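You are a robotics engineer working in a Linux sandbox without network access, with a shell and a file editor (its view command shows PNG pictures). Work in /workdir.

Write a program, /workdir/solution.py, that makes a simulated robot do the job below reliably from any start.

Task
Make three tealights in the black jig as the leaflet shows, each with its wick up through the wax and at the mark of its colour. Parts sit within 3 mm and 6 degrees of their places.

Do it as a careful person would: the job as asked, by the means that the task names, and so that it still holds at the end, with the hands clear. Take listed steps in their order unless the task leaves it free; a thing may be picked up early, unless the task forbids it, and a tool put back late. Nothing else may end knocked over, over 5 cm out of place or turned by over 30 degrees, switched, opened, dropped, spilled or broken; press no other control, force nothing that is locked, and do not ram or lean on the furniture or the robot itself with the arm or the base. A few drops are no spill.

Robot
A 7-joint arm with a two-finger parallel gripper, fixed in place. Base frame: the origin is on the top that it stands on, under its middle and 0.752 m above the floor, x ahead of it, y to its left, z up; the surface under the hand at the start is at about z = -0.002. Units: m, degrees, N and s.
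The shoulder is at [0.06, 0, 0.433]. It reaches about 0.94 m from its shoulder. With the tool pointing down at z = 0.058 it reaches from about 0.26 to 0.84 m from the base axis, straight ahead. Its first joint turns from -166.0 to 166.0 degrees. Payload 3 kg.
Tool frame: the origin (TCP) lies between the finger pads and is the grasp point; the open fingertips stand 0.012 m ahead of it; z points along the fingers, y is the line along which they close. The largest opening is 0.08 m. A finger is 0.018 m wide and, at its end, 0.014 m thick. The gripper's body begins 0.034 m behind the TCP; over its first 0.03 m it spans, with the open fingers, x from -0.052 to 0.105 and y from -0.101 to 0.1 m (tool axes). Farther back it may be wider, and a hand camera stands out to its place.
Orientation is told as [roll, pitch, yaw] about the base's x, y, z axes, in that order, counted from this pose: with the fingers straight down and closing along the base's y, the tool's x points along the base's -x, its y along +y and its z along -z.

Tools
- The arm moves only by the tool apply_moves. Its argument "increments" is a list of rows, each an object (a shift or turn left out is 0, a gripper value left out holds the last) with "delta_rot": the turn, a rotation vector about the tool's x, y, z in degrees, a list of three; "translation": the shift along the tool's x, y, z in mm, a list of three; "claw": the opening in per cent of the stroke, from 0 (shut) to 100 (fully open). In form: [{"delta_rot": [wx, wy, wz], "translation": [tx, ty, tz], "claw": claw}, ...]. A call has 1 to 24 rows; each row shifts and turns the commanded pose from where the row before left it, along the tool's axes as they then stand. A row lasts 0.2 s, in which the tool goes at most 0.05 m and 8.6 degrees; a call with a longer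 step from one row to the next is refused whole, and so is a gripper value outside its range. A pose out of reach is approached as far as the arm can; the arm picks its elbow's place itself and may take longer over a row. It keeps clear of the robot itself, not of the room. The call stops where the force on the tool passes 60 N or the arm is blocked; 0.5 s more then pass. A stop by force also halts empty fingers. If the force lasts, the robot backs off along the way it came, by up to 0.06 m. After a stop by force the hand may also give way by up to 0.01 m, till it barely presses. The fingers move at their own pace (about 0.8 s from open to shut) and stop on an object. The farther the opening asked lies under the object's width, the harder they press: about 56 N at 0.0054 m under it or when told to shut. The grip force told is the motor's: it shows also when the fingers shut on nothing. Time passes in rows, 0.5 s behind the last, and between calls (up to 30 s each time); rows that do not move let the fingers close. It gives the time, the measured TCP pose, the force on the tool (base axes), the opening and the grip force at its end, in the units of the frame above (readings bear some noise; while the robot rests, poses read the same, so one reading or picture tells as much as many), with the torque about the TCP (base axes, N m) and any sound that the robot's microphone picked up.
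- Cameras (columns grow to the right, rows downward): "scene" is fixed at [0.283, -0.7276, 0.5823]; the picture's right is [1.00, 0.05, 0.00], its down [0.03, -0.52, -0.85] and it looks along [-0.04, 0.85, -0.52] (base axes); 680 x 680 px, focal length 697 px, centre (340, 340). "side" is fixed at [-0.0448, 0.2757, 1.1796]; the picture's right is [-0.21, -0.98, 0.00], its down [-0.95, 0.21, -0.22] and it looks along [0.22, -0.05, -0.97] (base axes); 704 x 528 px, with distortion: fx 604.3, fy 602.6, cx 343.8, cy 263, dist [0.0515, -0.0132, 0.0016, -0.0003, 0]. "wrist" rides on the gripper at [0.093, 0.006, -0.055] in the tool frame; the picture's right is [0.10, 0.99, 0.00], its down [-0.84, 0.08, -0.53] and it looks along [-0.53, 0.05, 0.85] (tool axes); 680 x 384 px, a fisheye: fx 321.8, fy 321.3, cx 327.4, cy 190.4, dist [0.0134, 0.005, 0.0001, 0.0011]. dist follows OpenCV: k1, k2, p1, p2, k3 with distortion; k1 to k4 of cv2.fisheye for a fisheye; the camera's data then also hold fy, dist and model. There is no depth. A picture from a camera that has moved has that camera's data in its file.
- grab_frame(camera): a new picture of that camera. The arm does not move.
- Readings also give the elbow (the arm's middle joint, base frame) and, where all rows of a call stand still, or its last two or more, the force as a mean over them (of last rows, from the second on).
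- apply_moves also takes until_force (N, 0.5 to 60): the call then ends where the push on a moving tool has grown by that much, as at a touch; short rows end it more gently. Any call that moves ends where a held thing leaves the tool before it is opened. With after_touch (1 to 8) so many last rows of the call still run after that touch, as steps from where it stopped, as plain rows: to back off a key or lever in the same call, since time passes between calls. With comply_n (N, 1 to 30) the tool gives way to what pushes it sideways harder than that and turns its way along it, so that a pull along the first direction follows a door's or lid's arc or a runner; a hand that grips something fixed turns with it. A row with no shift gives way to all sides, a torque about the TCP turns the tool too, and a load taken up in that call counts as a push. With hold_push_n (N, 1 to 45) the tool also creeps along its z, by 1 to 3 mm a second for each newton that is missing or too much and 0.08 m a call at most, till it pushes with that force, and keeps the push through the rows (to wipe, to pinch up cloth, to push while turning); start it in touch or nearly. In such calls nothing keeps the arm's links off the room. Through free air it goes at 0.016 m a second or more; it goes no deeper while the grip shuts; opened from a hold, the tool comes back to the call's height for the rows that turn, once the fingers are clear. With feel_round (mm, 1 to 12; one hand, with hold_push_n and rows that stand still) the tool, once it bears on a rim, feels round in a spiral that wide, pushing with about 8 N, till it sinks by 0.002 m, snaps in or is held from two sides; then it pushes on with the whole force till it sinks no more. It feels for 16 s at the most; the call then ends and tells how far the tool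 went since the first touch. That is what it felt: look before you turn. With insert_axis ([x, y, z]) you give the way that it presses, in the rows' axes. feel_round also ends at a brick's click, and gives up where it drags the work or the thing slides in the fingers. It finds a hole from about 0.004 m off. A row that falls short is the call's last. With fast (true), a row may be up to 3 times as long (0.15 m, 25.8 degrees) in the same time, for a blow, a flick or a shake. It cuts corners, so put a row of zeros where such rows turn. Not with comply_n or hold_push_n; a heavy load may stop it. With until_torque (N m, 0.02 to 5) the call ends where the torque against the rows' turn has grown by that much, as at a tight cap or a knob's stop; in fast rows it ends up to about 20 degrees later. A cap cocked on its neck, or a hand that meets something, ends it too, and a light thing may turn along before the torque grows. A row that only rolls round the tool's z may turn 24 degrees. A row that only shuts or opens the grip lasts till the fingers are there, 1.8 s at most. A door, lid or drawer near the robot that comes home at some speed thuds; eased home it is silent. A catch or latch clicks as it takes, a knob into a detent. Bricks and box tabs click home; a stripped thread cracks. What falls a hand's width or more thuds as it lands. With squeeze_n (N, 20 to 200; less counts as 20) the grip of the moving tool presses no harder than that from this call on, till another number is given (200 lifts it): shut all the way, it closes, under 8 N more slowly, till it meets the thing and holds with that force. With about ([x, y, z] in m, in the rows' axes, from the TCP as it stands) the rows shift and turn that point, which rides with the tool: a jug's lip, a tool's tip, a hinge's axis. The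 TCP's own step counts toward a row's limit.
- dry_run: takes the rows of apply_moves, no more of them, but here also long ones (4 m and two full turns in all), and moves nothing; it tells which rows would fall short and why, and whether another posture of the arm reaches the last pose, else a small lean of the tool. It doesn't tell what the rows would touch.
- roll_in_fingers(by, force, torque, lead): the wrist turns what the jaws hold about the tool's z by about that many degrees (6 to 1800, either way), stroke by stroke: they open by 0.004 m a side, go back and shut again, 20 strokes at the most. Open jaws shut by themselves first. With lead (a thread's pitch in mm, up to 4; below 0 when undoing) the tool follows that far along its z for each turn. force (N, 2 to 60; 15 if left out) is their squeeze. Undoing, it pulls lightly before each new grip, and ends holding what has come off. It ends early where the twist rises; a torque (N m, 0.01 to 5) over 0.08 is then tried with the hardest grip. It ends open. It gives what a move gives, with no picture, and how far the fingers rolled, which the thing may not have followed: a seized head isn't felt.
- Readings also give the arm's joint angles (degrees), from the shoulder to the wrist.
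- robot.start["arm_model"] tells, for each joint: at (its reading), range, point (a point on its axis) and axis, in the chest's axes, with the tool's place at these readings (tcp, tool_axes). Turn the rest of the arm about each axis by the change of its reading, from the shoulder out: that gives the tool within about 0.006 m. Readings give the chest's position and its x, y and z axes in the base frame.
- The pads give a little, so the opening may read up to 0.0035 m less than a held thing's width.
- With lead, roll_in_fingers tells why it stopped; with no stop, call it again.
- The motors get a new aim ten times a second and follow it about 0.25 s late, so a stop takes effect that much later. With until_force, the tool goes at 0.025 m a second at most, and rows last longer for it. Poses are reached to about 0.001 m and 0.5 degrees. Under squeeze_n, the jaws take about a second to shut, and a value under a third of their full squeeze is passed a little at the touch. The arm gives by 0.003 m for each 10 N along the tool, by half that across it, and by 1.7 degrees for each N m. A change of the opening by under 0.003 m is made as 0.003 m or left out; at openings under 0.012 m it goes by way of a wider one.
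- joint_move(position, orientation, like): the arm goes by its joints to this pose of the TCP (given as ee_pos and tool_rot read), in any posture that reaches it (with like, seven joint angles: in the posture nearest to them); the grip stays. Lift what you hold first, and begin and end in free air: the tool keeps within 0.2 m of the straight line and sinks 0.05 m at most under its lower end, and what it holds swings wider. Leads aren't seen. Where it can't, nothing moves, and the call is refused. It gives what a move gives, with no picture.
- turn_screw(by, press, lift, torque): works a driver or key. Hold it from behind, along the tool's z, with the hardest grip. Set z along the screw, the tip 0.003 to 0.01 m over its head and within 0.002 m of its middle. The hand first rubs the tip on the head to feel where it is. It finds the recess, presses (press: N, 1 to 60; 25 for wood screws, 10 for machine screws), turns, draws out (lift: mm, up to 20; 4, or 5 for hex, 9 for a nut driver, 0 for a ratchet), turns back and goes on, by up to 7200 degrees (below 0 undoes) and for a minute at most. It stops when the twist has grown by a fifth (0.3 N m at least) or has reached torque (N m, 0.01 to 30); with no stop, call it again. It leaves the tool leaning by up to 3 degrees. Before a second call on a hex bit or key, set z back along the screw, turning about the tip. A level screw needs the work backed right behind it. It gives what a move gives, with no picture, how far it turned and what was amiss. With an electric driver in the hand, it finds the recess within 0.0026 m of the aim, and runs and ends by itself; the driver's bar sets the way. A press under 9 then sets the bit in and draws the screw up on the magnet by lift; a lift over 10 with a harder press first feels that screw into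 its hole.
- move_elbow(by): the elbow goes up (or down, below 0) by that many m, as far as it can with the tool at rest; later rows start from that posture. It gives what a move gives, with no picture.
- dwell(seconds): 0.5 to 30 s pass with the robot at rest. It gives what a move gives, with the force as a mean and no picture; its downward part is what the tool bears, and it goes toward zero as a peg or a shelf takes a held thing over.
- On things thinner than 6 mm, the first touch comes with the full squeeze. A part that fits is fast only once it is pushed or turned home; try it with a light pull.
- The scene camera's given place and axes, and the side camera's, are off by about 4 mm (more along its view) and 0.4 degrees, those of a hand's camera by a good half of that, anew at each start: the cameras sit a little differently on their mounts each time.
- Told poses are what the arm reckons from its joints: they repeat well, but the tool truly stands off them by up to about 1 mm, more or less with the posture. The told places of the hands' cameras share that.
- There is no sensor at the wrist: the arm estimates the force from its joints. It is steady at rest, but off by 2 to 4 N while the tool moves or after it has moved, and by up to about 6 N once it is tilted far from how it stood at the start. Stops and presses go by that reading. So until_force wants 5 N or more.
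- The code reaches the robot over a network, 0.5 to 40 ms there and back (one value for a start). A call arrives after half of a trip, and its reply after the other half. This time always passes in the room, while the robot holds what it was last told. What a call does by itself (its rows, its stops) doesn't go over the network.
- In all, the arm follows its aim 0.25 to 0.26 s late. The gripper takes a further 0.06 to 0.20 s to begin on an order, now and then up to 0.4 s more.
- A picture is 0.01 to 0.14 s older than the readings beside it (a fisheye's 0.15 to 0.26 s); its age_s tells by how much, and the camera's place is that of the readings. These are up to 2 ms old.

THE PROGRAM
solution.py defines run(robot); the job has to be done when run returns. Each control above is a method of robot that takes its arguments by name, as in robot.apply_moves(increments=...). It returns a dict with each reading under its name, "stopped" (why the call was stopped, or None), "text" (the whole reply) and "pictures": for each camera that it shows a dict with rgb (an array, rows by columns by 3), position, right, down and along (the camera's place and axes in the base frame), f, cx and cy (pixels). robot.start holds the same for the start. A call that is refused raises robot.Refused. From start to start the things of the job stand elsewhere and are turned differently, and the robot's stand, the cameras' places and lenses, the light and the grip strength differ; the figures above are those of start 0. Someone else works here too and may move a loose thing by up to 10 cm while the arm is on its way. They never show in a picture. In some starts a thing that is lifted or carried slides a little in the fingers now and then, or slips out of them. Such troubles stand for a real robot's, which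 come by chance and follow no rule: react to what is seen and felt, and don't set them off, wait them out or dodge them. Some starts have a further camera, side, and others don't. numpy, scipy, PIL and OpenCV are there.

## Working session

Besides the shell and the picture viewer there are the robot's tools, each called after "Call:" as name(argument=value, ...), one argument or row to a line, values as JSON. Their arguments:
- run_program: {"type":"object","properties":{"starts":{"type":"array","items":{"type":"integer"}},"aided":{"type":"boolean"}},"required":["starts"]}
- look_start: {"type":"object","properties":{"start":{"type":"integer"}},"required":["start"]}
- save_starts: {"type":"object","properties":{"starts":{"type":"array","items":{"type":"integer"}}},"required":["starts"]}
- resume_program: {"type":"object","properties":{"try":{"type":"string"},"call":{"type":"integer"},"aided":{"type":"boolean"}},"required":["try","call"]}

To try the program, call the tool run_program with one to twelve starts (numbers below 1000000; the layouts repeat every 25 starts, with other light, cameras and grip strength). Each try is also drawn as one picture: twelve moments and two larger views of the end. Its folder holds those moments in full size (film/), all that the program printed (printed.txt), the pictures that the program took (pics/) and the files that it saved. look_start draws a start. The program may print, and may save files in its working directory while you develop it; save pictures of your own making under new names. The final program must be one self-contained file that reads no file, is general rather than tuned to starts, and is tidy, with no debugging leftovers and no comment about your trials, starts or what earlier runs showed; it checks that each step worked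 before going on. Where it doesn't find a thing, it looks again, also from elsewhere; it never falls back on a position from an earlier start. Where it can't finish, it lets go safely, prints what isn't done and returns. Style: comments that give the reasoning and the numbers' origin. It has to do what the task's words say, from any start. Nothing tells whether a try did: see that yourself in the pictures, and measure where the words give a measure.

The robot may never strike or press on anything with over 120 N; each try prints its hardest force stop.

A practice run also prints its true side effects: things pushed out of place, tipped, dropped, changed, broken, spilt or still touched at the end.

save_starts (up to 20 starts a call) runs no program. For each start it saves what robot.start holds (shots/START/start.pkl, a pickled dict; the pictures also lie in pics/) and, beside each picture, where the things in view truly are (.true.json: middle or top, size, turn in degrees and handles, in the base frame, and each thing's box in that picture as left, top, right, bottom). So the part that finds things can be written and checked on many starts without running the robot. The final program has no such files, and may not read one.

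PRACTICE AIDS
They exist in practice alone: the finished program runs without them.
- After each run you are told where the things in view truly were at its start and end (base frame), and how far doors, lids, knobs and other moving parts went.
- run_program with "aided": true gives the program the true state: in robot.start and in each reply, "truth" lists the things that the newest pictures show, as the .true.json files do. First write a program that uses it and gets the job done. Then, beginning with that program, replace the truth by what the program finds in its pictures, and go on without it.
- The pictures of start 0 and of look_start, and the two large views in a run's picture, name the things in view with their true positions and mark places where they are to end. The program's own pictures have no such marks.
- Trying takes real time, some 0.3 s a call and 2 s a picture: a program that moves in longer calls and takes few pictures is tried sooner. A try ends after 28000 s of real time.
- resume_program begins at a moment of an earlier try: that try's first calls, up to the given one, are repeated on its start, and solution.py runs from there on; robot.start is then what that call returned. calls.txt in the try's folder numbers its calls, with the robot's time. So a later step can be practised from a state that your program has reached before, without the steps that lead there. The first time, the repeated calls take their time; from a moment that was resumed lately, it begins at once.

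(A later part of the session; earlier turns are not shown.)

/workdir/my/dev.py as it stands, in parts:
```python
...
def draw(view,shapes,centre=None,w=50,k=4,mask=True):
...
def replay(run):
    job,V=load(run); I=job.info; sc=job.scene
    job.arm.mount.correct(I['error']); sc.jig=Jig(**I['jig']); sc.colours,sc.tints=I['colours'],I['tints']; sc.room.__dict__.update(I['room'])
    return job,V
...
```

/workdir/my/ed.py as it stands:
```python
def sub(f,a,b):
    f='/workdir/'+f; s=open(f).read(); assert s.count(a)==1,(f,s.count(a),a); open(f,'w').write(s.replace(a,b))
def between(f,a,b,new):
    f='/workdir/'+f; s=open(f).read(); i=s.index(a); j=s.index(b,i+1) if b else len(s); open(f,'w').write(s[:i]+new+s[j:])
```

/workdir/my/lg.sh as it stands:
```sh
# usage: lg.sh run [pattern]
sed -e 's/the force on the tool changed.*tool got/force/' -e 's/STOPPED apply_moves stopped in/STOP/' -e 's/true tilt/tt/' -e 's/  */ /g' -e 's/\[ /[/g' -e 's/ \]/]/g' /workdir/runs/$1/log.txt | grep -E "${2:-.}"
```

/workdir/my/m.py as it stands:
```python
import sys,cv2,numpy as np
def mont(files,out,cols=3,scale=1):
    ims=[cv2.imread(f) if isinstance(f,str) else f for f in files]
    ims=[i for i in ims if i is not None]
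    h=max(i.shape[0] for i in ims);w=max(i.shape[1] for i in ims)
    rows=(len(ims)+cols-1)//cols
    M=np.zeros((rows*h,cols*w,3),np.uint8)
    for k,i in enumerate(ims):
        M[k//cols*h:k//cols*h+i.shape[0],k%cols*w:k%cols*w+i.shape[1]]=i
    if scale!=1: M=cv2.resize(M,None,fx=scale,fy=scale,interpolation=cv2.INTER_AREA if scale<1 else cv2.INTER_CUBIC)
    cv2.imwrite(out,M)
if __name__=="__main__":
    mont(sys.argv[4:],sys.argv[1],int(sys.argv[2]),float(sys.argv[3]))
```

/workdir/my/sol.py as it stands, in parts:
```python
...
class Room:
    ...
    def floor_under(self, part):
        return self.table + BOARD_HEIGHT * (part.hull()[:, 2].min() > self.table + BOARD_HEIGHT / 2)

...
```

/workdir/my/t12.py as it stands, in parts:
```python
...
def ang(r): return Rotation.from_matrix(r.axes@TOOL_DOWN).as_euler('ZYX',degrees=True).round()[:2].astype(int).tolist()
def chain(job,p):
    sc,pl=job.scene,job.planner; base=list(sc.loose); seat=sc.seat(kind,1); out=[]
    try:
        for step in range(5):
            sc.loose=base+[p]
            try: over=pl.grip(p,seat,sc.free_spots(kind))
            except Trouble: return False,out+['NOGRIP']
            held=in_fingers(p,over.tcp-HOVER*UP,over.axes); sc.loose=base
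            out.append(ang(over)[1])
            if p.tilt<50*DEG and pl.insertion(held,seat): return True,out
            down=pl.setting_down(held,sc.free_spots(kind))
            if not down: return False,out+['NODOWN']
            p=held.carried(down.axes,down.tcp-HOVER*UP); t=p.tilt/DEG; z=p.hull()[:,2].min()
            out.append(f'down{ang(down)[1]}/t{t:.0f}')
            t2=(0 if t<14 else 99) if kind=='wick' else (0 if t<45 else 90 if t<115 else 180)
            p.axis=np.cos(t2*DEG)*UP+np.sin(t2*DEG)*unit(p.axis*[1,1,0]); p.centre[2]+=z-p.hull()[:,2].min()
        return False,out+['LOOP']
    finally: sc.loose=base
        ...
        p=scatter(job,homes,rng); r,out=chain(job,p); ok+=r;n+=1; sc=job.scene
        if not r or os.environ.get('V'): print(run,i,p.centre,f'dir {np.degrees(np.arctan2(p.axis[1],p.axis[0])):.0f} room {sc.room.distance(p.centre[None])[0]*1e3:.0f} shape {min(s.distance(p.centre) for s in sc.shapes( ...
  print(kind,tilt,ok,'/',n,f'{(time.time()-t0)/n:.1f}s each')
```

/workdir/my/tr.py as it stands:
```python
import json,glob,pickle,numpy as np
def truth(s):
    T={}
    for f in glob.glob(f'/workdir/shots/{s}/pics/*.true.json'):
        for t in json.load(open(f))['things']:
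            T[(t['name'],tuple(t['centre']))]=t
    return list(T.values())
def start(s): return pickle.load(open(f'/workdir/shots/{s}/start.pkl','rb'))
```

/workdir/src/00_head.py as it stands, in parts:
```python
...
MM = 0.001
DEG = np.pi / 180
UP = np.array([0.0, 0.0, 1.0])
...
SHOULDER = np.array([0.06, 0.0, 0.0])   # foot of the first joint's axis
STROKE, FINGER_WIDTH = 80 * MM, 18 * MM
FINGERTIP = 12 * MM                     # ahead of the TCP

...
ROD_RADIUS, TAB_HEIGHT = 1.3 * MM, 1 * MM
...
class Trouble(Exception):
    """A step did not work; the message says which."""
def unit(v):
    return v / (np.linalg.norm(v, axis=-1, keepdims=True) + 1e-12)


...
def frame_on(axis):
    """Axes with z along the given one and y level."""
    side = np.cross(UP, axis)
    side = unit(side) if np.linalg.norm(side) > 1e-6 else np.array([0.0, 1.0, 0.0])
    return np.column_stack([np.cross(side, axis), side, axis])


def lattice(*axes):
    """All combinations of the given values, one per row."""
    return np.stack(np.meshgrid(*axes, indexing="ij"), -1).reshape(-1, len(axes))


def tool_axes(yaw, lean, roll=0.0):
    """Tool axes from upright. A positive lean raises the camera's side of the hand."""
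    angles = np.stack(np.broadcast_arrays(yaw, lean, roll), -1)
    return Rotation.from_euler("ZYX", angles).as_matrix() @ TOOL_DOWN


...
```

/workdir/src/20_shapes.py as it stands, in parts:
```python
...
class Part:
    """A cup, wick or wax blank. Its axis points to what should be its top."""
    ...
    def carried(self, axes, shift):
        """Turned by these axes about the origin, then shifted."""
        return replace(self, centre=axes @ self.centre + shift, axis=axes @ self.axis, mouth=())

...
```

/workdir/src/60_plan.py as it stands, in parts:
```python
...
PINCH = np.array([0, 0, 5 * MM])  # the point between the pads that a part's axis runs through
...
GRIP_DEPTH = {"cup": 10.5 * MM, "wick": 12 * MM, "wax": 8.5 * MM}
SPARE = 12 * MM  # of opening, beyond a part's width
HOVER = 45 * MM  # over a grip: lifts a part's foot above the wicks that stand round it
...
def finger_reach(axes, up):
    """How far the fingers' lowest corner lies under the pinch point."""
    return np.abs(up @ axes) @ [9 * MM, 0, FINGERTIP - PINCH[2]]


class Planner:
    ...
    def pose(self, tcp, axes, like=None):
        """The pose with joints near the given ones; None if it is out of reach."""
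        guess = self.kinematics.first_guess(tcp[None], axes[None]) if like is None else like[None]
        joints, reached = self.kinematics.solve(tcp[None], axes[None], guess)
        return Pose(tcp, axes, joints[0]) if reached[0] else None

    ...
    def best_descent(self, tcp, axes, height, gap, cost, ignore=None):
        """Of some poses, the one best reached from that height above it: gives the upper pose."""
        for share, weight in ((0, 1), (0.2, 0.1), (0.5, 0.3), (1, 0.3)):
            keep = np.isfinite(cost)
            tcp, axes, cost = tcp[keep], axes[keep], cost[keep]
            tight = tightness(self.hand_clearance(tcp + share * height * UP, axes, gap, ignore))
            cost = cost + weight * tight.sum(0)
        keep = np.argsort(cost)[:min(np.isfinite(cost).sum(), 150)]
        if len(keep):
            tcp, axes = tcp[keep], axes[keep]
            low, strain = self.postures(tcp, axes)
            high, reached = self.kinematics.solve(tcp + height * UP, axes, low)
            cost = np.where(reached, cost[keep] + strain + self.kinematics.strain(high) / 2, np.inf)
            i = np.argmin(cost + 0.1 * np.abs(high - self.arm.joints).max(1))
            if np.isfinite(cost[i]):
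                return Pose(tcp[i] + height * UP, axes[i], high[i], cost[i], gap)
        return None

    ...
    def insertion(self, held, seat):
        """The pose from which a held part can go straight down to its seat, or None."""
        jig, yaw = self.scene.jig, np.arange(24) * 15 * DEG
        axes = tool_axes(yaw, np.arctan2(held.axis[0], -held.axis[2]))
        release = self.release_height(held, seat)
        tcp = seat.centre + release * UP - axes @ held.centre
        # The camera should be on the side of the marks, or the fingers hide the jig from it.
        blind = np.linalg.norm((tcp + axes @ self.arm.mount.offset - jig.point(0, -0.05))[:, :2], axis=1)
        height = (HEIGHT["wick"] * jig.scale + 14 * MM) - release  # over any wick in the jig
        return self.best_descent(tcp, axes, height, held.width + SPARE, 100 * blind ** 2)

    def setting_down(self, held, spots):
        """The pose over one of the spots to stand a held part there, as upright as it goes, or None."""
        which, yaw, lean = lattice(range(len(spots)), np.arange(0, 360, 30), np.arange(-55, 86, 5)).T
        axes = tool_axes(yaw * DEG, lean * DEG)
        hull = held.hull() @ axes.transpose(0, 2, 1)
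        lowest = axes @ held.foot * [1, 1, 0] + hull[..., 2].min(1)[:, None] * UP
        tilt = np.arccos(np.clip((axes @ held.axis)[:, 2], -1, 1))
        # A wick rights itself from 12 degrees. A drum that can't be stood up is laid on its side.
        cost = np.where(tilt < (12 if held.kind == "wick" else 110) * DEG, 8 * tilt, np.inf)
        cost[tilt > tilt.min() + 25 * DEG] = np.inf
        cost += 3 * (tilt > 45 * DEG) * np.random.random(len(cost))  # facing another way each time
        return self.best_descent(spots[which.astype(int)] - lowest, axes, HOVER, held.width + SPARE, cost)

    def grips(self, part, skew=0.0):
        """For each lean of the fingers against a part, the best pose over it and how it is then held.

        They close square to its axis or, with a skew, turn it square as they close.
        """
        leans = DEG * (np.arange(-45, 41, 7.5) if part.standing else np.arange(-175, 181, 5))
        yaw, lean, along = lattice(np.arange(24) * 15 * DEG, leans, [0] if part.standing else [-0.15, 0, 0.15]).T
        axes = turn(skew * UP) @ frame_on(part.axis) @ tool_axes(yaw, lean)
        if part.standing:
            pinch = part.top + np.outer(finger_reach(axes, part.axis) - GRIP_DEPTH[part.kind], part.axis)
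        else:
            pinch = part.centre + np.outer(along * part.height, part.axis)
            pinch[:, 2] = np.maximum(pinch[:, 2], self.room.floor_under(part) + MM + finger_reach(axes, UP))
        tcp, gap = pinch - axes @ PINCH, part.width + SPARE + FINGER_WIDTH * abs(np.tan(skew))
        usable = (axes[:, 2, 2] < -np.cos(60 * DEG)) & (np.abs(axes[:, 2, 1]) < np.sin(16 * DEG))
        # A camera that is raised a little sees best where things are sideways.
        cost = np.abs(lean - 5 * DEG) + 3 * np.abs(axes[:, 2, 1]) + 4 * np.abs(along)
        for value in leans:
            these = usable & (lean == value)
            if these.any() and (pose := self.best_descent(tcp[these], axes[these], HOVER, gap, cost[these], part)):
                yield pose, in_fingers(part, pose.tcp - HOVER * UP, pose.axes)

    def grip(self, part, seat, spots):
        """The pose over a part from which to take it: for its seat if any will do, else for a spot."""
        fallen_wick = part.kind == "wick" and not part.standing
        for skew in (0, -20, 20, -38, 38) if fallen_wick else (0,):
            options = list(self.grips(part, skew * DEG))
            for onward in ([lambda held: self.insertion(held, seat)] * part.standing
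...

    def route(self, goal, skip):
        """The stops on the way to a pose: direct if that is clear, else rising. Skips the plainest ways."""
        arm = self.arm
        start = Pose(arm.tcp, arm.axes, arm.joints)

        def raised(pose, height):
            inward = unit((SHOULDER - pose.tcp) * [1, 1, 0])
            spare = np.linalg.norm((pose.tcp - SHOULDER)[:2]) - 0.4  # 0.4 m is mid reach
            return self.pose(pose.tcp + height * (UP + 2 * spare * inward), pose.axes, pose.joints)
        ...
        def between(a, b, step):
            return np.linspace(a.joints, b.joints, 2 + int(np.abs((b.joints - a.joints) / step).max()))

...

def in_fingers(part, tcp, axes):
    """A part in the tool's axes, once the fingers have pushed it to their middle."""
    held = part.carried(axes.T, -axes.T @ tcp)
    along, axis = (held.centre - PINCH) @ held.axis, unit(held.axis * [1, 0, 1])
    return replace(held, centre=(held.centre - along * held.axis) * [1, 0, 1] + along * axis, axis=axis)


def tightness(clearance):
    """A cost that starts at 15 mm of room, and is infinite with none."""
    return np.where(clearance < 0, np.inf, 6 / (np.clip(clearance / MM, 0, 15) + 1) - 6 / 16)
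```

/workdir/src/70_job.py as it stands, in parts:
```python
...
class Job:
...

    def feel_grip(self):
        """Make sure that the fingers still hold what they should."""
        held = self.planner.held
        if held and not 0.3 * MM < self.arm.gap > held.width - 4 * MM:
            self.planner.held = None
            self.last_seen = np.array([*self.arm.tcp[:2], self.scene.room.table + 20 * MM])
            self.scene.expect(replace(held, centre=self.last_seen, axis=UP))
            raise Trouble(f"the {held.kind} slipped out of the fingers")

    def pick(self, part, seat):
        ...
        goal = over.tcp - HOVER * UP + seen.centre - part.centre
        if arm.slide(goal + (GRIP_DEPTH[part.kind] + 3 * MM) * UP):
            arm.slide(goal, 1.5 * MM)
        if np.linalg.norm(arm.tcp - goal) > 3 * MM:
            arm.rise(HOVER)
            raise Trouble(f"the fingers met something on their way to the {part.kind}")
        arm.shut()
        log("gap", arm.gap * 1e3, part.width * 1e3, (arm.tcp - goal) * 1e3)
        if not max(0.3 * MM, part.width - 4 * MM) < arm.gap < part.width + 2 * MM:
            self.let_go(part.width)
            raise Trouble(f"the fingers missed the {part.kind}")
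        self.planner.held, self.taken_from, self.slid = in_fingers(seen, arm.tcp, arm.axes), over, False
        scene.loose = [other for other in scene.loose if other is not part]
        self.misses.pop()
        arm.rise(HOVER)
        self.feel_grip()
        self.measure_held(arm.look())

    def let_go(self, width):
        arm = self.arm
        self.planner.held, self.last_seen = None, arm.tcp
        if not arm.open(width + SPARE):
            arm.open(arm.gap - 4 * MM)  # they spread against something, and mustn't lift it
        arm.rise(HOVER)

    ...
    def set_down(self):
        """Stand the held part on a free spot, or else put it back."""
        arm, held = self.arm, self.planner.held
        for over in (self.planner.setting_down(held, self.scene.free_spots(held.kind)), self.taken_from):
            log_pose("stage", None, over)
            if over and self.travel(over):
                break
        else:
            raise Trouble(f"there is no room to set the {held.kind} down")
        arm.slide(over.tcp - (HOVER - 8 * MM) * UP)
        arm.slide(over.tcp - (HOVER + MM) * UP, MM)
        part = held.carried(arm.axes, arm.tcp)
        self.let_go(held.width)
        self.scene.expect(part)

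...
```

Call:
run_program(
  starts=[14,19,0,8],
  aided=true,
)

```text
start 14: the program ran to its end; ended at 1467 s after 921 calls; force stops 0; side effects: none; picture: runs/018_start14/film.png
truly, at the start (base frame, m): wicking jig middle [0.258, 0.126, 0.007], turned 154.0 degrees; steel candle cup middle [0.264, 0.36, 0.017], turned -9.0 degrees; waxed wick middle [0.188, 0.371, 0.014], turned -87.0 degrees; red wax blank middle [0.434, 0.5, 0.016], turned -55.0 degrees; steel candle cup middle [0.171, -0.204, 0.017], turned -97.0 degrees; waxed wick middle [0.382, 0.436, 0.026], turned 127.0 degrees; yellow wax blank middle [0.26, -0.097, 0.016], turned -17.0 degrees; steel candle cup middle [0.338, -0.213, 0.017], turned -49.0 degrees; waxed wick middle [0.416, 0.309, 0.026], turned -142.0 degrees; green wax blank middle [0.339, 0.463, 0.016], turned -2.0 degrees; cup and wick board middle [0.34, 0.406, -0.001], turned -91.0 degrees; mould half middle [0.627, 0.356, 0.044], turned 46.0 degrees; mould half middle [0.068, 0.554, 0.044], turned 61.0 degrees; yellow t-shirt middle [0.58, 0.133, 0.039], its own corners (two of the hem, then the upper outer ends) [[0.487, 0.186, -0.005], [0.516, 0.165, -0.005], [0.479, 0.105, 0.024], [0.482, 0.119, -0.003]], the middle of its top edge [0.635, 0.105, 0.072], 12% lying open
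truly, at the end (base frame, m): wicking jig middle [0.258, 0.126, 0.007], turned 155.0 degrees; steel candle cup middle [0.188, 0.15, 0.022], turned -69.0 degrees; waxed wick middle [0.255, 0.119, 0.032], turned -115.0 degrees; red wax blank middle [0.434, 0.5, 0.016], turned -55.0 degrees; steel candle cup middle [0.254, 0.118, 0.022], turned 9.0 degrees; waxed wick middle [0.321, 0.087, 0.032], turned 23.0 degrees; yellow wax blank middle [0.26, -0.097, 0.016], turned -17.0 degrees; steel candle cup middle [0.32, 0.087, 0.022], turned -63.0 degrees; waxed wick middle [0.389, 0.261, 0.003], turned 119.0 degrees; green wax blank middle [0.339, 0.463, 0.016], turned -2.0 degrees; cup and wick board middle [0.34, 0.406, -0.001], turned -91.0 degrees; mould half middle [0.627, 0.356, 0.044], turned 46.0 degrees; yellow t-shirt middle [0.58, 0.133, 0.039], its own corners (two of the hem, then the upper outer ends) [[0.487, 0.186, -0.005], [0.516, 0.165, -0.005], [0.479, 0.105, 0.024], [0.482, 0.119, -0.003]], the middle of its top edge [0.635, 0.105, 0.072], 12% lying open; mould half middle [0.068, 0.554, 0.044], turned 61.0 degrees
Pocket 1: the cup slipped out of the fingers.
Pocket 1: the wick slipped out of the fingers.
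Pocket 2: the wick slipped out of the fingers.
Pocket 3: there is no room to grip the wick.
Pocket 3: there is no room to grip the wick.
Pocket 3: no wick was found that can be gripped.
Pocket 3: there is no room to grip the wick.
Pocket 3: there is no room to grip the wick.
Pocket 3: no wick was found that can be gripped.
Pocket 3: there is no room to grip the wick.
Pocket 3: there is no room to grip the wick.
CRASH nce(slot)
    ~~~~~~~~~~~~^^^^^^
  File "solution.py", line 1835, in _a
    if _tries[k]>8: raise RuntimeError('dev abort')
                    ^^^^^^^^^^^^^^^^^^^^^^^^^^^^^^^
RuntimeError: dev abort

start 19: the program ran to its end; ended at 804 s after 558 calls; force stops 0; side effects: none; picture: runs/018_start19/film.png
truly, at the start (base frame, m): wicking jig middle [0.496, 0.156, 0.005], turned -36.0 degrees; steel candle cup middle [0.573, 0.473, 0.004], turned 168.0 degrees; waxed wick middle [0.278, 0.015, 0.023], turned 83.0 degrees; red wax blank middle [0.69, 0.451, 0.014], turned -135.0 degrees; steel candle cup middle [0.723, 0.204, 0.015], turned 59.0 degrees; waxed wick middle [0.394, -0.012, 0.023], turned -129.0 degrees; yellow wax blank middle [0.755, 0.35, 0.014], turned -175.0 degrees; steel candle cup middle [0.432, -0.04, 0.015], turned -36.0 degrees; waxed wick middle [0.756, 0.234, 0.023], turned 72.0 degrees; green wax blank middle [0.663, 0.31, 0.014], turned -63.0 degrees; tealight leaflet middle [0.509, -0.299, 0.125], turned -131.0 degrees; cup and wick board middle [0.333, -0.033, -0.002], turned -131.0 degrees; yellow t-shirt middle [0.757, -0.007, 0.039], its own corners (two of the hem, then the upper outer ends) [[0.71, 0.088, -0.006], [0.722, 0.055, -0.006], [0.657, 0.026, 0.023], [0.667, 0.036, -0.003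]], the middle of its top edge [0.787, -0.061, 0.071], 12% lying open
truly, at the end (base frame, m): wicking jig middle [0.496, 0.156, 0.005], turned -36.0 degrees; steel candle cup middle [0.501, 0.162, 0.019], turned 95.0 degrees; waxed wick middle [0.554, 0.122, 0.028], turned 98.0 degrees; red wax blank middle [0.446, 0.202, 0.02], turned 121.0 degrees; steel candle cup middle [0.555, 0.122, 0.019], turned 134.0 degrees; waxed wick middle [0.447, 0.201, 0.028], turned -4.0 degrees; yellow wax blank middle [0.501, 0.162, 0.02], turned 20.0 degrees; steel candle cup middle [0.447, 0.201, 0.019], turned 86.0 degrees; waxed wick middle [0.5, 0.162, 0.028], turned -17.0 degrees; green wax blank middle [0.555, 0.122, 0.02], turned 177.0 degrees; cup and wick board middle [0.333, -0.033, -0.002], turned -131.0 degrees
Pocket 1: the cup slipped out of the fingers.
Pocket 2: the cup slipped out of the fingers.
Pocket 2: the cup has been moved.
Pocket 2: the wick slipped out of the fingers.
Pocket 3: the wick slipped out of the fingers.
Pocket 3: the wax slipped out of the fingers.
All three tealights are made.

start 0: the program ran to its end; ended at 1282 s after 807 calls; force stops 0; side effects: none; picture: runs/018_start0/film.png
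truly, at the start (base frame, m): wicking jig middle [0.264, 0.207, 0.011], turned 163.0 degrees; steel candle cup middle [0.251, 0.623, 0.021], turned 148.0 degrees; waxed wick middle [0.133, 0.401, 0.019], turned 68.0 degrees; red wax blank middle [0.391, 0.435, 0.019], turned -86.0 degrees; steel candle cup middle [0.437, -0.058, 0.021], turned -163.0 degrees; waxed wick middle [0.296, 0.585, 0.029], turned 73.0 degrees; yellow wax blank middle [0.225, -0.101, 0.019], turned -10.0 degrees; steel candle cup middle [0.323, -0.194, 0.021], turned 44.0 degrees; waxed wick middle [0.382, 0.487, 0.029], turned -120.0 degrees; green wax blank middle [0.391, 0.652, 0.019], turned -132.0 degrees; tealight leaflet middle [0.581, -0.1, 0.13], turned -87.0 degrees; wax blank board middle [0.312, -0.077, 0.003], turned -84.0 degrees
truly, at the end (base frame, m): wicking jig middle [0.264, 0.207, 0.011], turned 163.0 degrees; steel candle cup middle [0.333, 0.177, 0.026], turned 89.0 degrees; waxed wick middle [0.261, 0.199, 0.037], turned -127.0 degrees; red wax blank middle [0.391, 0.435, 0.019], turned -86.0 degrees; steel candle cup middle [0.261, 0.199, 0.026], turned 76.0 degrees; waxed wick middle [0.334, 0.177, 0.037], turned -106.0 degrees; yellow wax blank middle [0.225, -0.101, 0.019], turned -10.0 degrees; steel candle cup middle [0.19, 0.221, 0.026], turned 105.0 degrees; waxed wick middle [0.363, 0.436, 0.012], turned -178.0 degrees; green wax blank middle [0.391, 0.652, 0.019], turned -132.0 degrees; cup and wick board middle [0.314, 0.537, 0.003], turned -86.0 degrees; mould half middle [0.601, 0.663, 0.05], turned 106.0 degrees; yellow t-shirt middle [0.57, 0.302, 0.043], its own corners (two of the hem, then the upper outer ends) [[0.472, 0.341, -0.001], [0.503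, 0.324, -0.001], [0.474, 0.26, 0.028], [0.475, 0.274, 0.001]], the middle of its top edge [0.629, 0.282, 0.076], 12% lying open
Pocket 1: the wick slipped out of the fingers.
Pocket 2: the wick slipped out of the fingers.
Pocket 3: there is no room to grip the wick.
Pocket 3: there is no room to grip the wick.
Pocket 3: no wick was found that can be gripped.
Pocket 3: there is no room to grip the wick.
Pocket 3: there is no room to grip the wick.
Pocket 3: no wick was found that can be gripped.
Pocket 3: there is no room to grip the wick.
Pocket 3: there is no room to grip the wick.
CRASH nce(slot)
    ~~~~~~~~~~~~^^^^^^
  File "solution.py", line 1835, in _a
    if _tries[k]>8: raise RuntimeError('dev abort')
                    ^^^^^^^^^^^^^^^^^^^^^^^^^^^^^^^
RuntimeError: dev abort

start 8: the program ran to its end; ended at 1014 s after 709 calls; force stops 0; side effects: none; picture: runs/018_start8/film.png
truly, at the start (base frame, m): wicking jig middle [0.363, -0.002, 0.004], turned -56.0 degrees; steel candle cup middle [0.582, 0.332, 0.015], turned 42.0 degrees; waxed wick middle [0.455, 0.248, 0.023], turned -110.0 degrees; red wax blank middle [0.274, -0.119, 0.013], turned -70.0 degrees; steel candle cup middle [0.728, 0.235, 0.015], turned -31.0 degrees; waxed wick middle [0.551, 0.252, 0.023], turned -154.0 degrees; yellow wax blank middle [0.566, 0.169, 0.013], turned -104.0 degrees; steel candle cup middle [0.267, -0.193, 0.015], turned -129.0 degrees; waxed wick middle [0.572, 0.209, 0.023], turned -39.0 degrees; green wax blank middle [0.183, -0.223, 0.013], turned 56.0 degrees; yellow t-shirt middle [0.64, -0.143, 0.037], its own corners (two of the hem, then the upper outer ends) [[0.589, -0.05, -0.007], [0.602, -0.083, -0.007], [0.539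, -0.114, 0.022], [0.549, -0.104, -0.005]], the middle of its top edge [0.672, -0.196, 0.07], 12% lying open; cup and wick board middle [0.561, 0.218, -0.003], turned -131.0 degrees; mould half middle [0.837, 0.131, 0.045], turned -59.0 degrees
truly, at the end (base frame, m): wicking jig middle [0.363, -0.002, 0.004], turned -56.0 degrees; steel candle cup middle [0.328, 0.063, 0.019], turned 86.0 degrees; waxed wick middle [0.328, 0.062, 0.029], turned 106.0 degrees; red wax blank middle [0.328, 0.063, 0.02], turned -4.0 degrees; steel candle cup middle [0.411, -0.058, 0.019], turned 148.0 degrees; waxed wick middle [0.411, -0.057, 0.029], turned 52.0 degrees; yellow wax blank middle [0.37, 0.002, 0.02], turned -134.0 degrees; steel candle cup middle [0.369, 0.002, 0.019], turned -68.0 degrees; waxed wick middle [0.37, 0.002, 0.029], turned 119.0 degrees; green wax blank middle [0.411, -0.057, 0.02], turned 70.0 degrees; yellow t-shirt middle [0.64, -0.143, 0.037], its own corners (two of the hem, then the upper outer ends) [[0.589, -0.05, -0.007], [0.602, -0.083, -0.007], [0.539, -0.114, 0.022], [0.549, -0.104, -0.005]], the middle of its top edge [0.672, -0.196, 0.07], 12% lying open; cup and wick board middle [0.561, 0.218, -0.003], turned -131.0 degrees
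Pocket 1: the cup slipped out of the fingers.
Pocket 3: the cup slipped out of the fingers.
Pocket 1: the wick slipped out of the fingers.
Pocket 2: the wick slipped out of the fingers.
Pocket 3: the wick slipped out of the fingers.
Pocket 1: the wax slipped out of the fingers.
All three tealights are made.
```

```bash
cd /workdir/my && for r in 018_start14 018_start19 018_start0 018_start8; do echo $r; sh lg.sh $r 'MESS|grip [^p].*tilt [1-9][0-9]|stage|SOUND|REFUS' | cut -c1-105 | awk 'NR<=13'; done; python3 - <<'E'
from dev import *
ims=[]
for run in('018_start14','018_start0'):
    job,V=replay(run)
    t,n,d=[r for r in job.info['rec'] if r[2]['kind']=='wick' and r[2]['match']>.55][-1]; p=Part(**d); print(p,job.scene.room.table)
    ims+=[cv2.resize(draw(V[k],[p],p.centre,70,4,False),(220,220),interpolation=cv2.INTER_AREA) for k in (n-2,n-1,n)]
cv2.imwrite('a.png',np.hstack(ims))
E
```

```text
018_start14
[105 p45] MESS cup 15.000000000000007 [18.9 9.2]
[246 p90] MESS wick 18.78970298313713 [-2.5 1.4]
[315 p113] MESS wick 20.098777685288713 [3.3 -13.7]
018_start19
[99 p44] MESS cup 34.73295430409514 [-7. 11.2]
[165 p67] MESS cup 28.217890021565527 [-4.9 1.5]
[308 p116] MESS wick 20.294248781475666 [-9.9 -13.3]
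[376 p139] MESS wick 17.69791620865402 [7.9 4.6]
[499 p178] MESS wax 11.834691981312478 [-1.1 2.6]
018_start0
[218 p78] MESS wick 27.640948923254534 [-8.3 10.4]
[285 p101] MESS wick 21.893974008262546 [-4.6 13.6]
018_start8
[96 p44] MESS cup 24.08913366716109 [-10.5 3.6]
[184 p71] MESS cup 13.04609347939823 [-16.3 4.7]
[258 p94] MESS wick 37.70000000000001 [-2.5 -8.3]
[267 p97] grip wick [459.6 245.5 4.6] tilt 99.1 m0.79 ev55 ERR [-0.4 0.5 -2.4] tt 99
[276 p99] stage pose [331.2 12.5 85.3] [180. -45. 0.] [1. 30. 1. 143. 1. 52. -179.] cost 1.02
[337 p118] MESS wick 37.6 [-6.1 -8.4]
[346 p121] grip wick [578.9 207.3 5.6] tilt 98.7 m0.79 ev55 ERR [0.9 1.3 -1.4] tt 99
[355 p123] stage pose [330.1 11.5 91.4] [180. -45. 0.] [1. 29. 1. 144. 1. 52. -179.] cost 0.77
[417 p142] MESS wick 14.639634531071069 [12.1 -9.1]
[426 p145] grip wick [514.4 224.3 6.1] tilt 98.5 m0.86 ev63 ERR [0.4 0.3 -0.9] tt 99
[436 p147] stage pose [513.1 223.4 61.4] [34.6 -18.5 0.] [19. 42. 6. 138. 1. -18. -13.] cost 2.60
[457 p153] grip wick [514.3 224.1 7.5] tilt 99.4 m0.81 ev58 ERR [0.3 -0.9 0.5] tt 99
[467 p155] stage pose [513. 223.2 61.4] [35.3 -19.4 0.] [18. 42. 7. 138. 1. -19. -14.] cost 2.70
Part(kind='wick', centre=array([0.389, 0.26 , 0.003]), axis=array([-0.331, -0.853, -0.404]), scale=np.float64(1.0559723692809486), colour='', mouth=(), match=np.float64(0.735789627585858), evidence=np.float64(0.0519012565641577)) -0.007188600671902072
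Part(kind='wick', centre=array([0.362, 0.436, 0.012]), axis=array([ 0.199, -0.965, -0.17 ]), scale=np.float64(1.069638684998781), colour='', mouth=(), match=np.float64(0.6992179675374341), evidence=np.float64(0.04709918607520371)) -0.0023974060484732544
```

View /workdir/my/a.png

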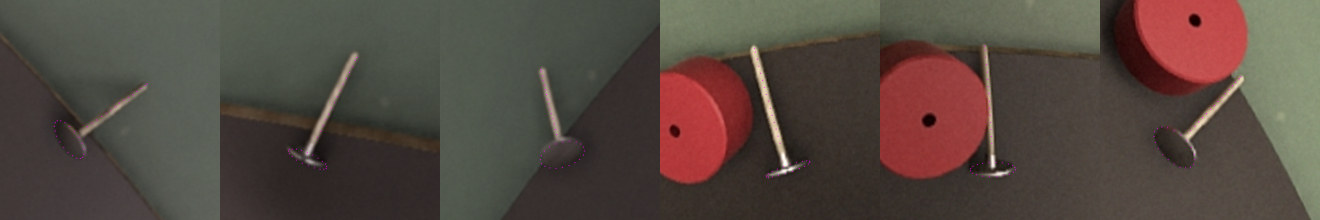

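```bash
cd /workdir/my && python3 - <<'E'
from ed import *
f='src/60_plan.py'
between(f,'    def setting_down(self, held, spots):','    def route(','''    def setting_down(self, held, spots):
        """The pose over one of the spots to stand a held part there, else to lay it there; or None."""
        which, yaw, lean = lattice(range(len(spots)), np.arange(0, 360, 30), np.arange(-55, 86, 5)).T
        axes = tool_axes(yaw * DEG, lean * DEG)
        hull = held.hull() @ axes.transpose(0, 2, 1)
        tcp = spots[which.astype(int)] - axes @ held.foot * [1, 1, 0] - hull[..., 2].min(1)[:, None] * UP
        tilt = np.arccos(np.clip((axes @ held.axis)[:, 2], -1, 1))
        # One that will lie faces another way each time, till a grip from there stands it up.
        cost = 8 * tilt + 3 * (tilt > 45 * DEG) * np.random.random(len(tilt))
        upright = tilt < (12 if held.kind == "wick" else 45) * DEG  # from there it rights itself
        for these in (upright, np.abs(tilt - 95 * DEG) < 6 * DEG):
            if pose := self.best_descent(tcp[these], axes[these], HOVER, span(held) + SPARE, cost[these]):
                return pose
        return None

    def grips_across(self, part):
        """For each lean of the fingers against a part, the best pose over it to close across its axis."""
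        leans = DEG * (np.arange(-45, 41, 7.5) if part.standing else np.arange(-175, 181, 5))
        yaw, lean, along = lattice(np.arange(24) * 15 * DEG, leans, [0] if part.standing else [-0.15, 0, 0.15]).T
        axes = frame_on(part.axis) @ tool_axes(yaw, lean)
        if part.standing:
            pinch = part.top + np.outer(finger_reach(axes, part.axis) - GRIP_DEPTH[part.kind], part.axis)
        else:
            pinch = part.centre + np.outer(along * part.height, part.axis)
            pinch[:, 2] = np.maximum(pinch[:, 2], self.room.floor_under(part) + MM + finger_reach(axes, UP))
        tcp = pinch - axes @ PINCH
        usable = (axes[:, 2, 2] < -np.cos(60 * DEG)) & (np.abs(axes[:, 2, 1]) < np.sin(16 * DEG))
        # A camera that is raised a little sees best where things are sideways.
        cost = np.abs(lean - 5 * DEG) + 3 * np.abs(axes[:, 2, 1]) + 4 * np.abs(along)
        for these in usable & (lean == leans[:, None]):
            yield self.best_descent(tcp[these], axes[these], HOVER, part.width + SPARE, cost[these], part)

    def grips_endwise(self, part):
        """For a lying part with no room at its sides: the pose over it to pinch its two faces, or its tab."""
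        if not part.standing and part.tilt < 125 * DEG:
            yaw, lean, aside = lattice([-90, 90], np.arange(-40, 41, 10), [-4 * MM, 0, 4 * MM]).T
            axes = tool_axes(np.arctan2(part.axis[1], part.axis[0]) + yaw * DEG, lean * DEG)
            middle, length = (part.foot, TAB_HEIGHT) if part.kind == "wick" else (part.centre, part.height)
            # The fingertips stop short of the axis, where a wick has its rod.
            tcp = middle - (FINGERTIP + 2.5 * MM) * axes[:, :, 2] + aside[:, None] * axes[:, :, 0]
            cost = np.abs(lean * DEG) + 0.1 * np.abs(aside) / MM
            yield self.best_descent(tcp, axes, HOVER, length + SPARE, cost, part)

    def grip(self, part, seat, spots):
        """The pose over a part from which to take it: for its seat if any will do, else for a spot."""
        for poses in (self.grips_across(part), self.grips_endwise(part)):
            options = [(pose, in_fingers(part, pose.tcp - HOVER * UP, pose.axes)) for pose in poses if pose]
            for onward in ([lambda held: self.insertion(held, seat)] * part.standing
                           + [lambda held: self.setting_down(held, spots)]):
                rated = [(pose.cost + after.cost, pose) for pose, held in options if (after := onward(held))]
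                if rated:
                    return min(rated, key=lambda entry: entry[0])[1]
        raise Trouble(f"there is no room to grip the {part.kind}")

''')
between(f,'def in_fingers(','def tightness','''def endwise(held):
    return abs(held.axis[1]) > 0.7


def span(held):
    """How far apart a held part keeps the fingers."""
    return held.width if not endwise(held) else TAB_HEIGHT if held.kind == "wick" else held.height


def in_fingers(part, tcp, axes):
    """A part in the tool's axes, once the fingers have turned it square and pushed it to their middle."""
    held = part.carried(axes.T, -axes.T @ tcp)
    if endwise(held):
        return replace(held, axis=unit(held.axis * [0, 1, 0]))
    return replace(held, centre=held.centre * [1, 0, 1], axis=unit(held.axis * [1, 0, 1]))


''')
sub(f,'''        jig, yaw = self.scene.jig, np.arange(24) * 15 * DEG
''','''        if held.axis[2] > -np.cos(50 * DEG):
            return None  # the fingers would be too low beside it
        jig, yaw = self.scene.jig, np.arange(24) * 15 * DEG
''')
sub(f,'''            keep = np.isfinite(cost)
            tcp, axes, cost = tcp[keep], axes[keep], cost[keep]
            tight''','''            if not (keep := np.isfinite(cost)).any():
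                return None
            tcp, axes, cost = tcp[keep], axes[keep], cost[keep]
            tight''')
sub('src/00_head.py','''STROKE, FINGER_WIDTH = 80 * MM, 18 * MM
''','''STROKE = 80 * MM
''')
f='src/70_job.py'
sub(f,'''    def feel_grip(self):
        """Make sure that the fingers still hold what they should."""
        held = self.planner.held
        if held and not 0.3 * MM < self.arm.gap > held.width - 4 * MM:
''','''    def holds(self, held):
        """Whether the opening fits a part. The pads give by up to 4 mm, and by 1 to 2 mm on a wick."""
        width = span(held)
        return max(width - 4 * MM, (width - 2 * MM) / 2) < self.arm.gap < width + 2 * MM

    def feel_grip(self):
        """Make sure that the fingers still hold what they should."""
        held = self.planner.held
        if held and not self.holds(held):
''')
sub(f,'''        if not max(0.3 * MM, part.width - 4 * MM) < arm.gap < part.width + 2 * MM:
            self.let_go(part.width)
            raise Trouble(f"the fingers missed the {part.kind}")
        self.planner.held, self.taken_from, self.slid = in_fingers(seen, arm.tcp, arm.axes), over, False
''','''        self.planner.held, self.taken_from, self.slid = in_fingers(seen, arm.tcp, arm.axes), over, False
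        if not self.holds(self.planner.held):
            self.let_go()
            raise Trouble(f"the fingers missed the {part.kind}")
''')
sub(f,'''    def let_go(self, width):
        arm = self.arm
''','''    def let_go(self):
        arm, width = self.arm, span(self.planner.held)
''')
sub(f,"self.let_go(part.width)\n                return True","self.let_go()\n                return True")
sub(f,"self.let_go(held.width)","self.let_go()")
sub('my/t12.py',"out.append(ang(over)[1])","out.append(('E' if endwise(held) else '')+str(ang(over)[1]))")
sub('my/t12.py',"if not r or os.environ.get('V')","if not r or len(out)>3 or os.environ.get('V')")
E
export OMP_NUM_THREADS=1 OPENBLAS_NUM_THREADS=1; (timeout 570 python3 t12.py wick 99 4 0 > o1.txt 2>&1 & timeout 570 python3 t12.py cup 90 3 0 > o2.txt 2>&1; wait); cat o1.txt o2.txt
```

```text
011_start10 1 [0.444 0.512 0.002] dir 80 room 52 shape 122 ['34', 'down25/t90', '54', 'down-40/t5', '0']
012_start12 0 [0.338 0.301 0.002] dir 179 room 102 shape 42 ['NOGRIP']
012_start2 0 [0.208 0.81  0.011] dir 75 room 200 shape 115 ['26', 'down35/t90', 'E0', 'down-5/t90', '-14', 'down75/t10', '0']
012_start2 1 [0.345 0.681 0.001] dir 114 room 129 shape 88 ['E0', 'down10/t90', '-9', 'down80/t10', '0']
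012_start2 2 [0.269 0.829 0.011] dir -74 room 181 shape 132 ['NOGRIP']
012_start5 3 [0.091 0.525 0.002] dir -75 room 221 shape 198 ['E0', 'down15/t90', '-24', 'down75/t0', '0']
013_start6 3 [0.307 0.744 0.01 ] dir 139 room 233 shape 220 ['21', 'down30/t90', '-24', 'down75/t0', '8']
014_start3 1 [0.677 0.283 0.012] dir -1 room 137 shape 16 ['E0', 'down0/t90', 'E0', 'down5/t90', 'E0', 'down0/t90', '-24', 'down75/t0', '0']
014_start4 0 [ 0.427 -0.102  0.011] dir 73 room 118 shape 19 ['-4', 'down5/t90', '-19', 'down75/t5', '8']
014_start7 0 [0.366 0.754 0.006] dir 31 room 185 shape 40 ['26', 'down35/t90', '-19', 'down75/t5', '0']
014_start7 1 [0.389 0.745 0.006] dir 47 room 189 shape 61 ['31', 'down40/t90', '-19', 'down75/t5', '0']
014_start8 0 [0.582 0.198 0.006] dir -45 room 190 shape 15 ['E0', 'down20/t90', 'E10', 'down0/t90', '49', 'down-45/t5', '22']
014_start8 1 [0.535 0.19  0.006] dir 30 room 195 shape 19 ['E0', 'down-10/t90', '44', 'down-45/t10', '8']
014_start11 3 [0.724 0.114 0.009] dir -21 room 157 shape 21 ['E0', 'down5/t90', 'E0', 'down-5/t90', 'E0', 'down5/t90', 'E0', 'down0/t90', '-4', 'down5/t90', 'LOOP']
017_start14 3 [ 0.188  0.408 -0.003] dir -68 room 126 shape 191 ['E0', 'down15/t90', '-19', 'down80/t0', '-30']
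017_start15 1 [0.427 0.604 0.012] dir -105 room 58 shape 85 ['16', 'down25/t90', '-24', 'down70/t5', '0']
013_start1 1 [0.72  0.553 0.029] dir -6 room 193 shape 166 ['NOGRIP']
013_start20 0 [ 0.197 -0.009  0.019] dir 63 room 57 shape 190 ['E-20', 'down-10/t90', '-25', 'down55/t10', '0']
013_start20 2 [0.228 0.036 0.019] dir -65 room 87 shape 145 ['E40', 'down5/t90', '55', 'down-25/t10', '0']
014_start21 0 [0.14  0.313 0.015] dir 173 room 105 shape 142 ['55', 'down55/t90', '-10', 'down60/t20', '8']
cup 90.0 74 / 75 6.1s each
```

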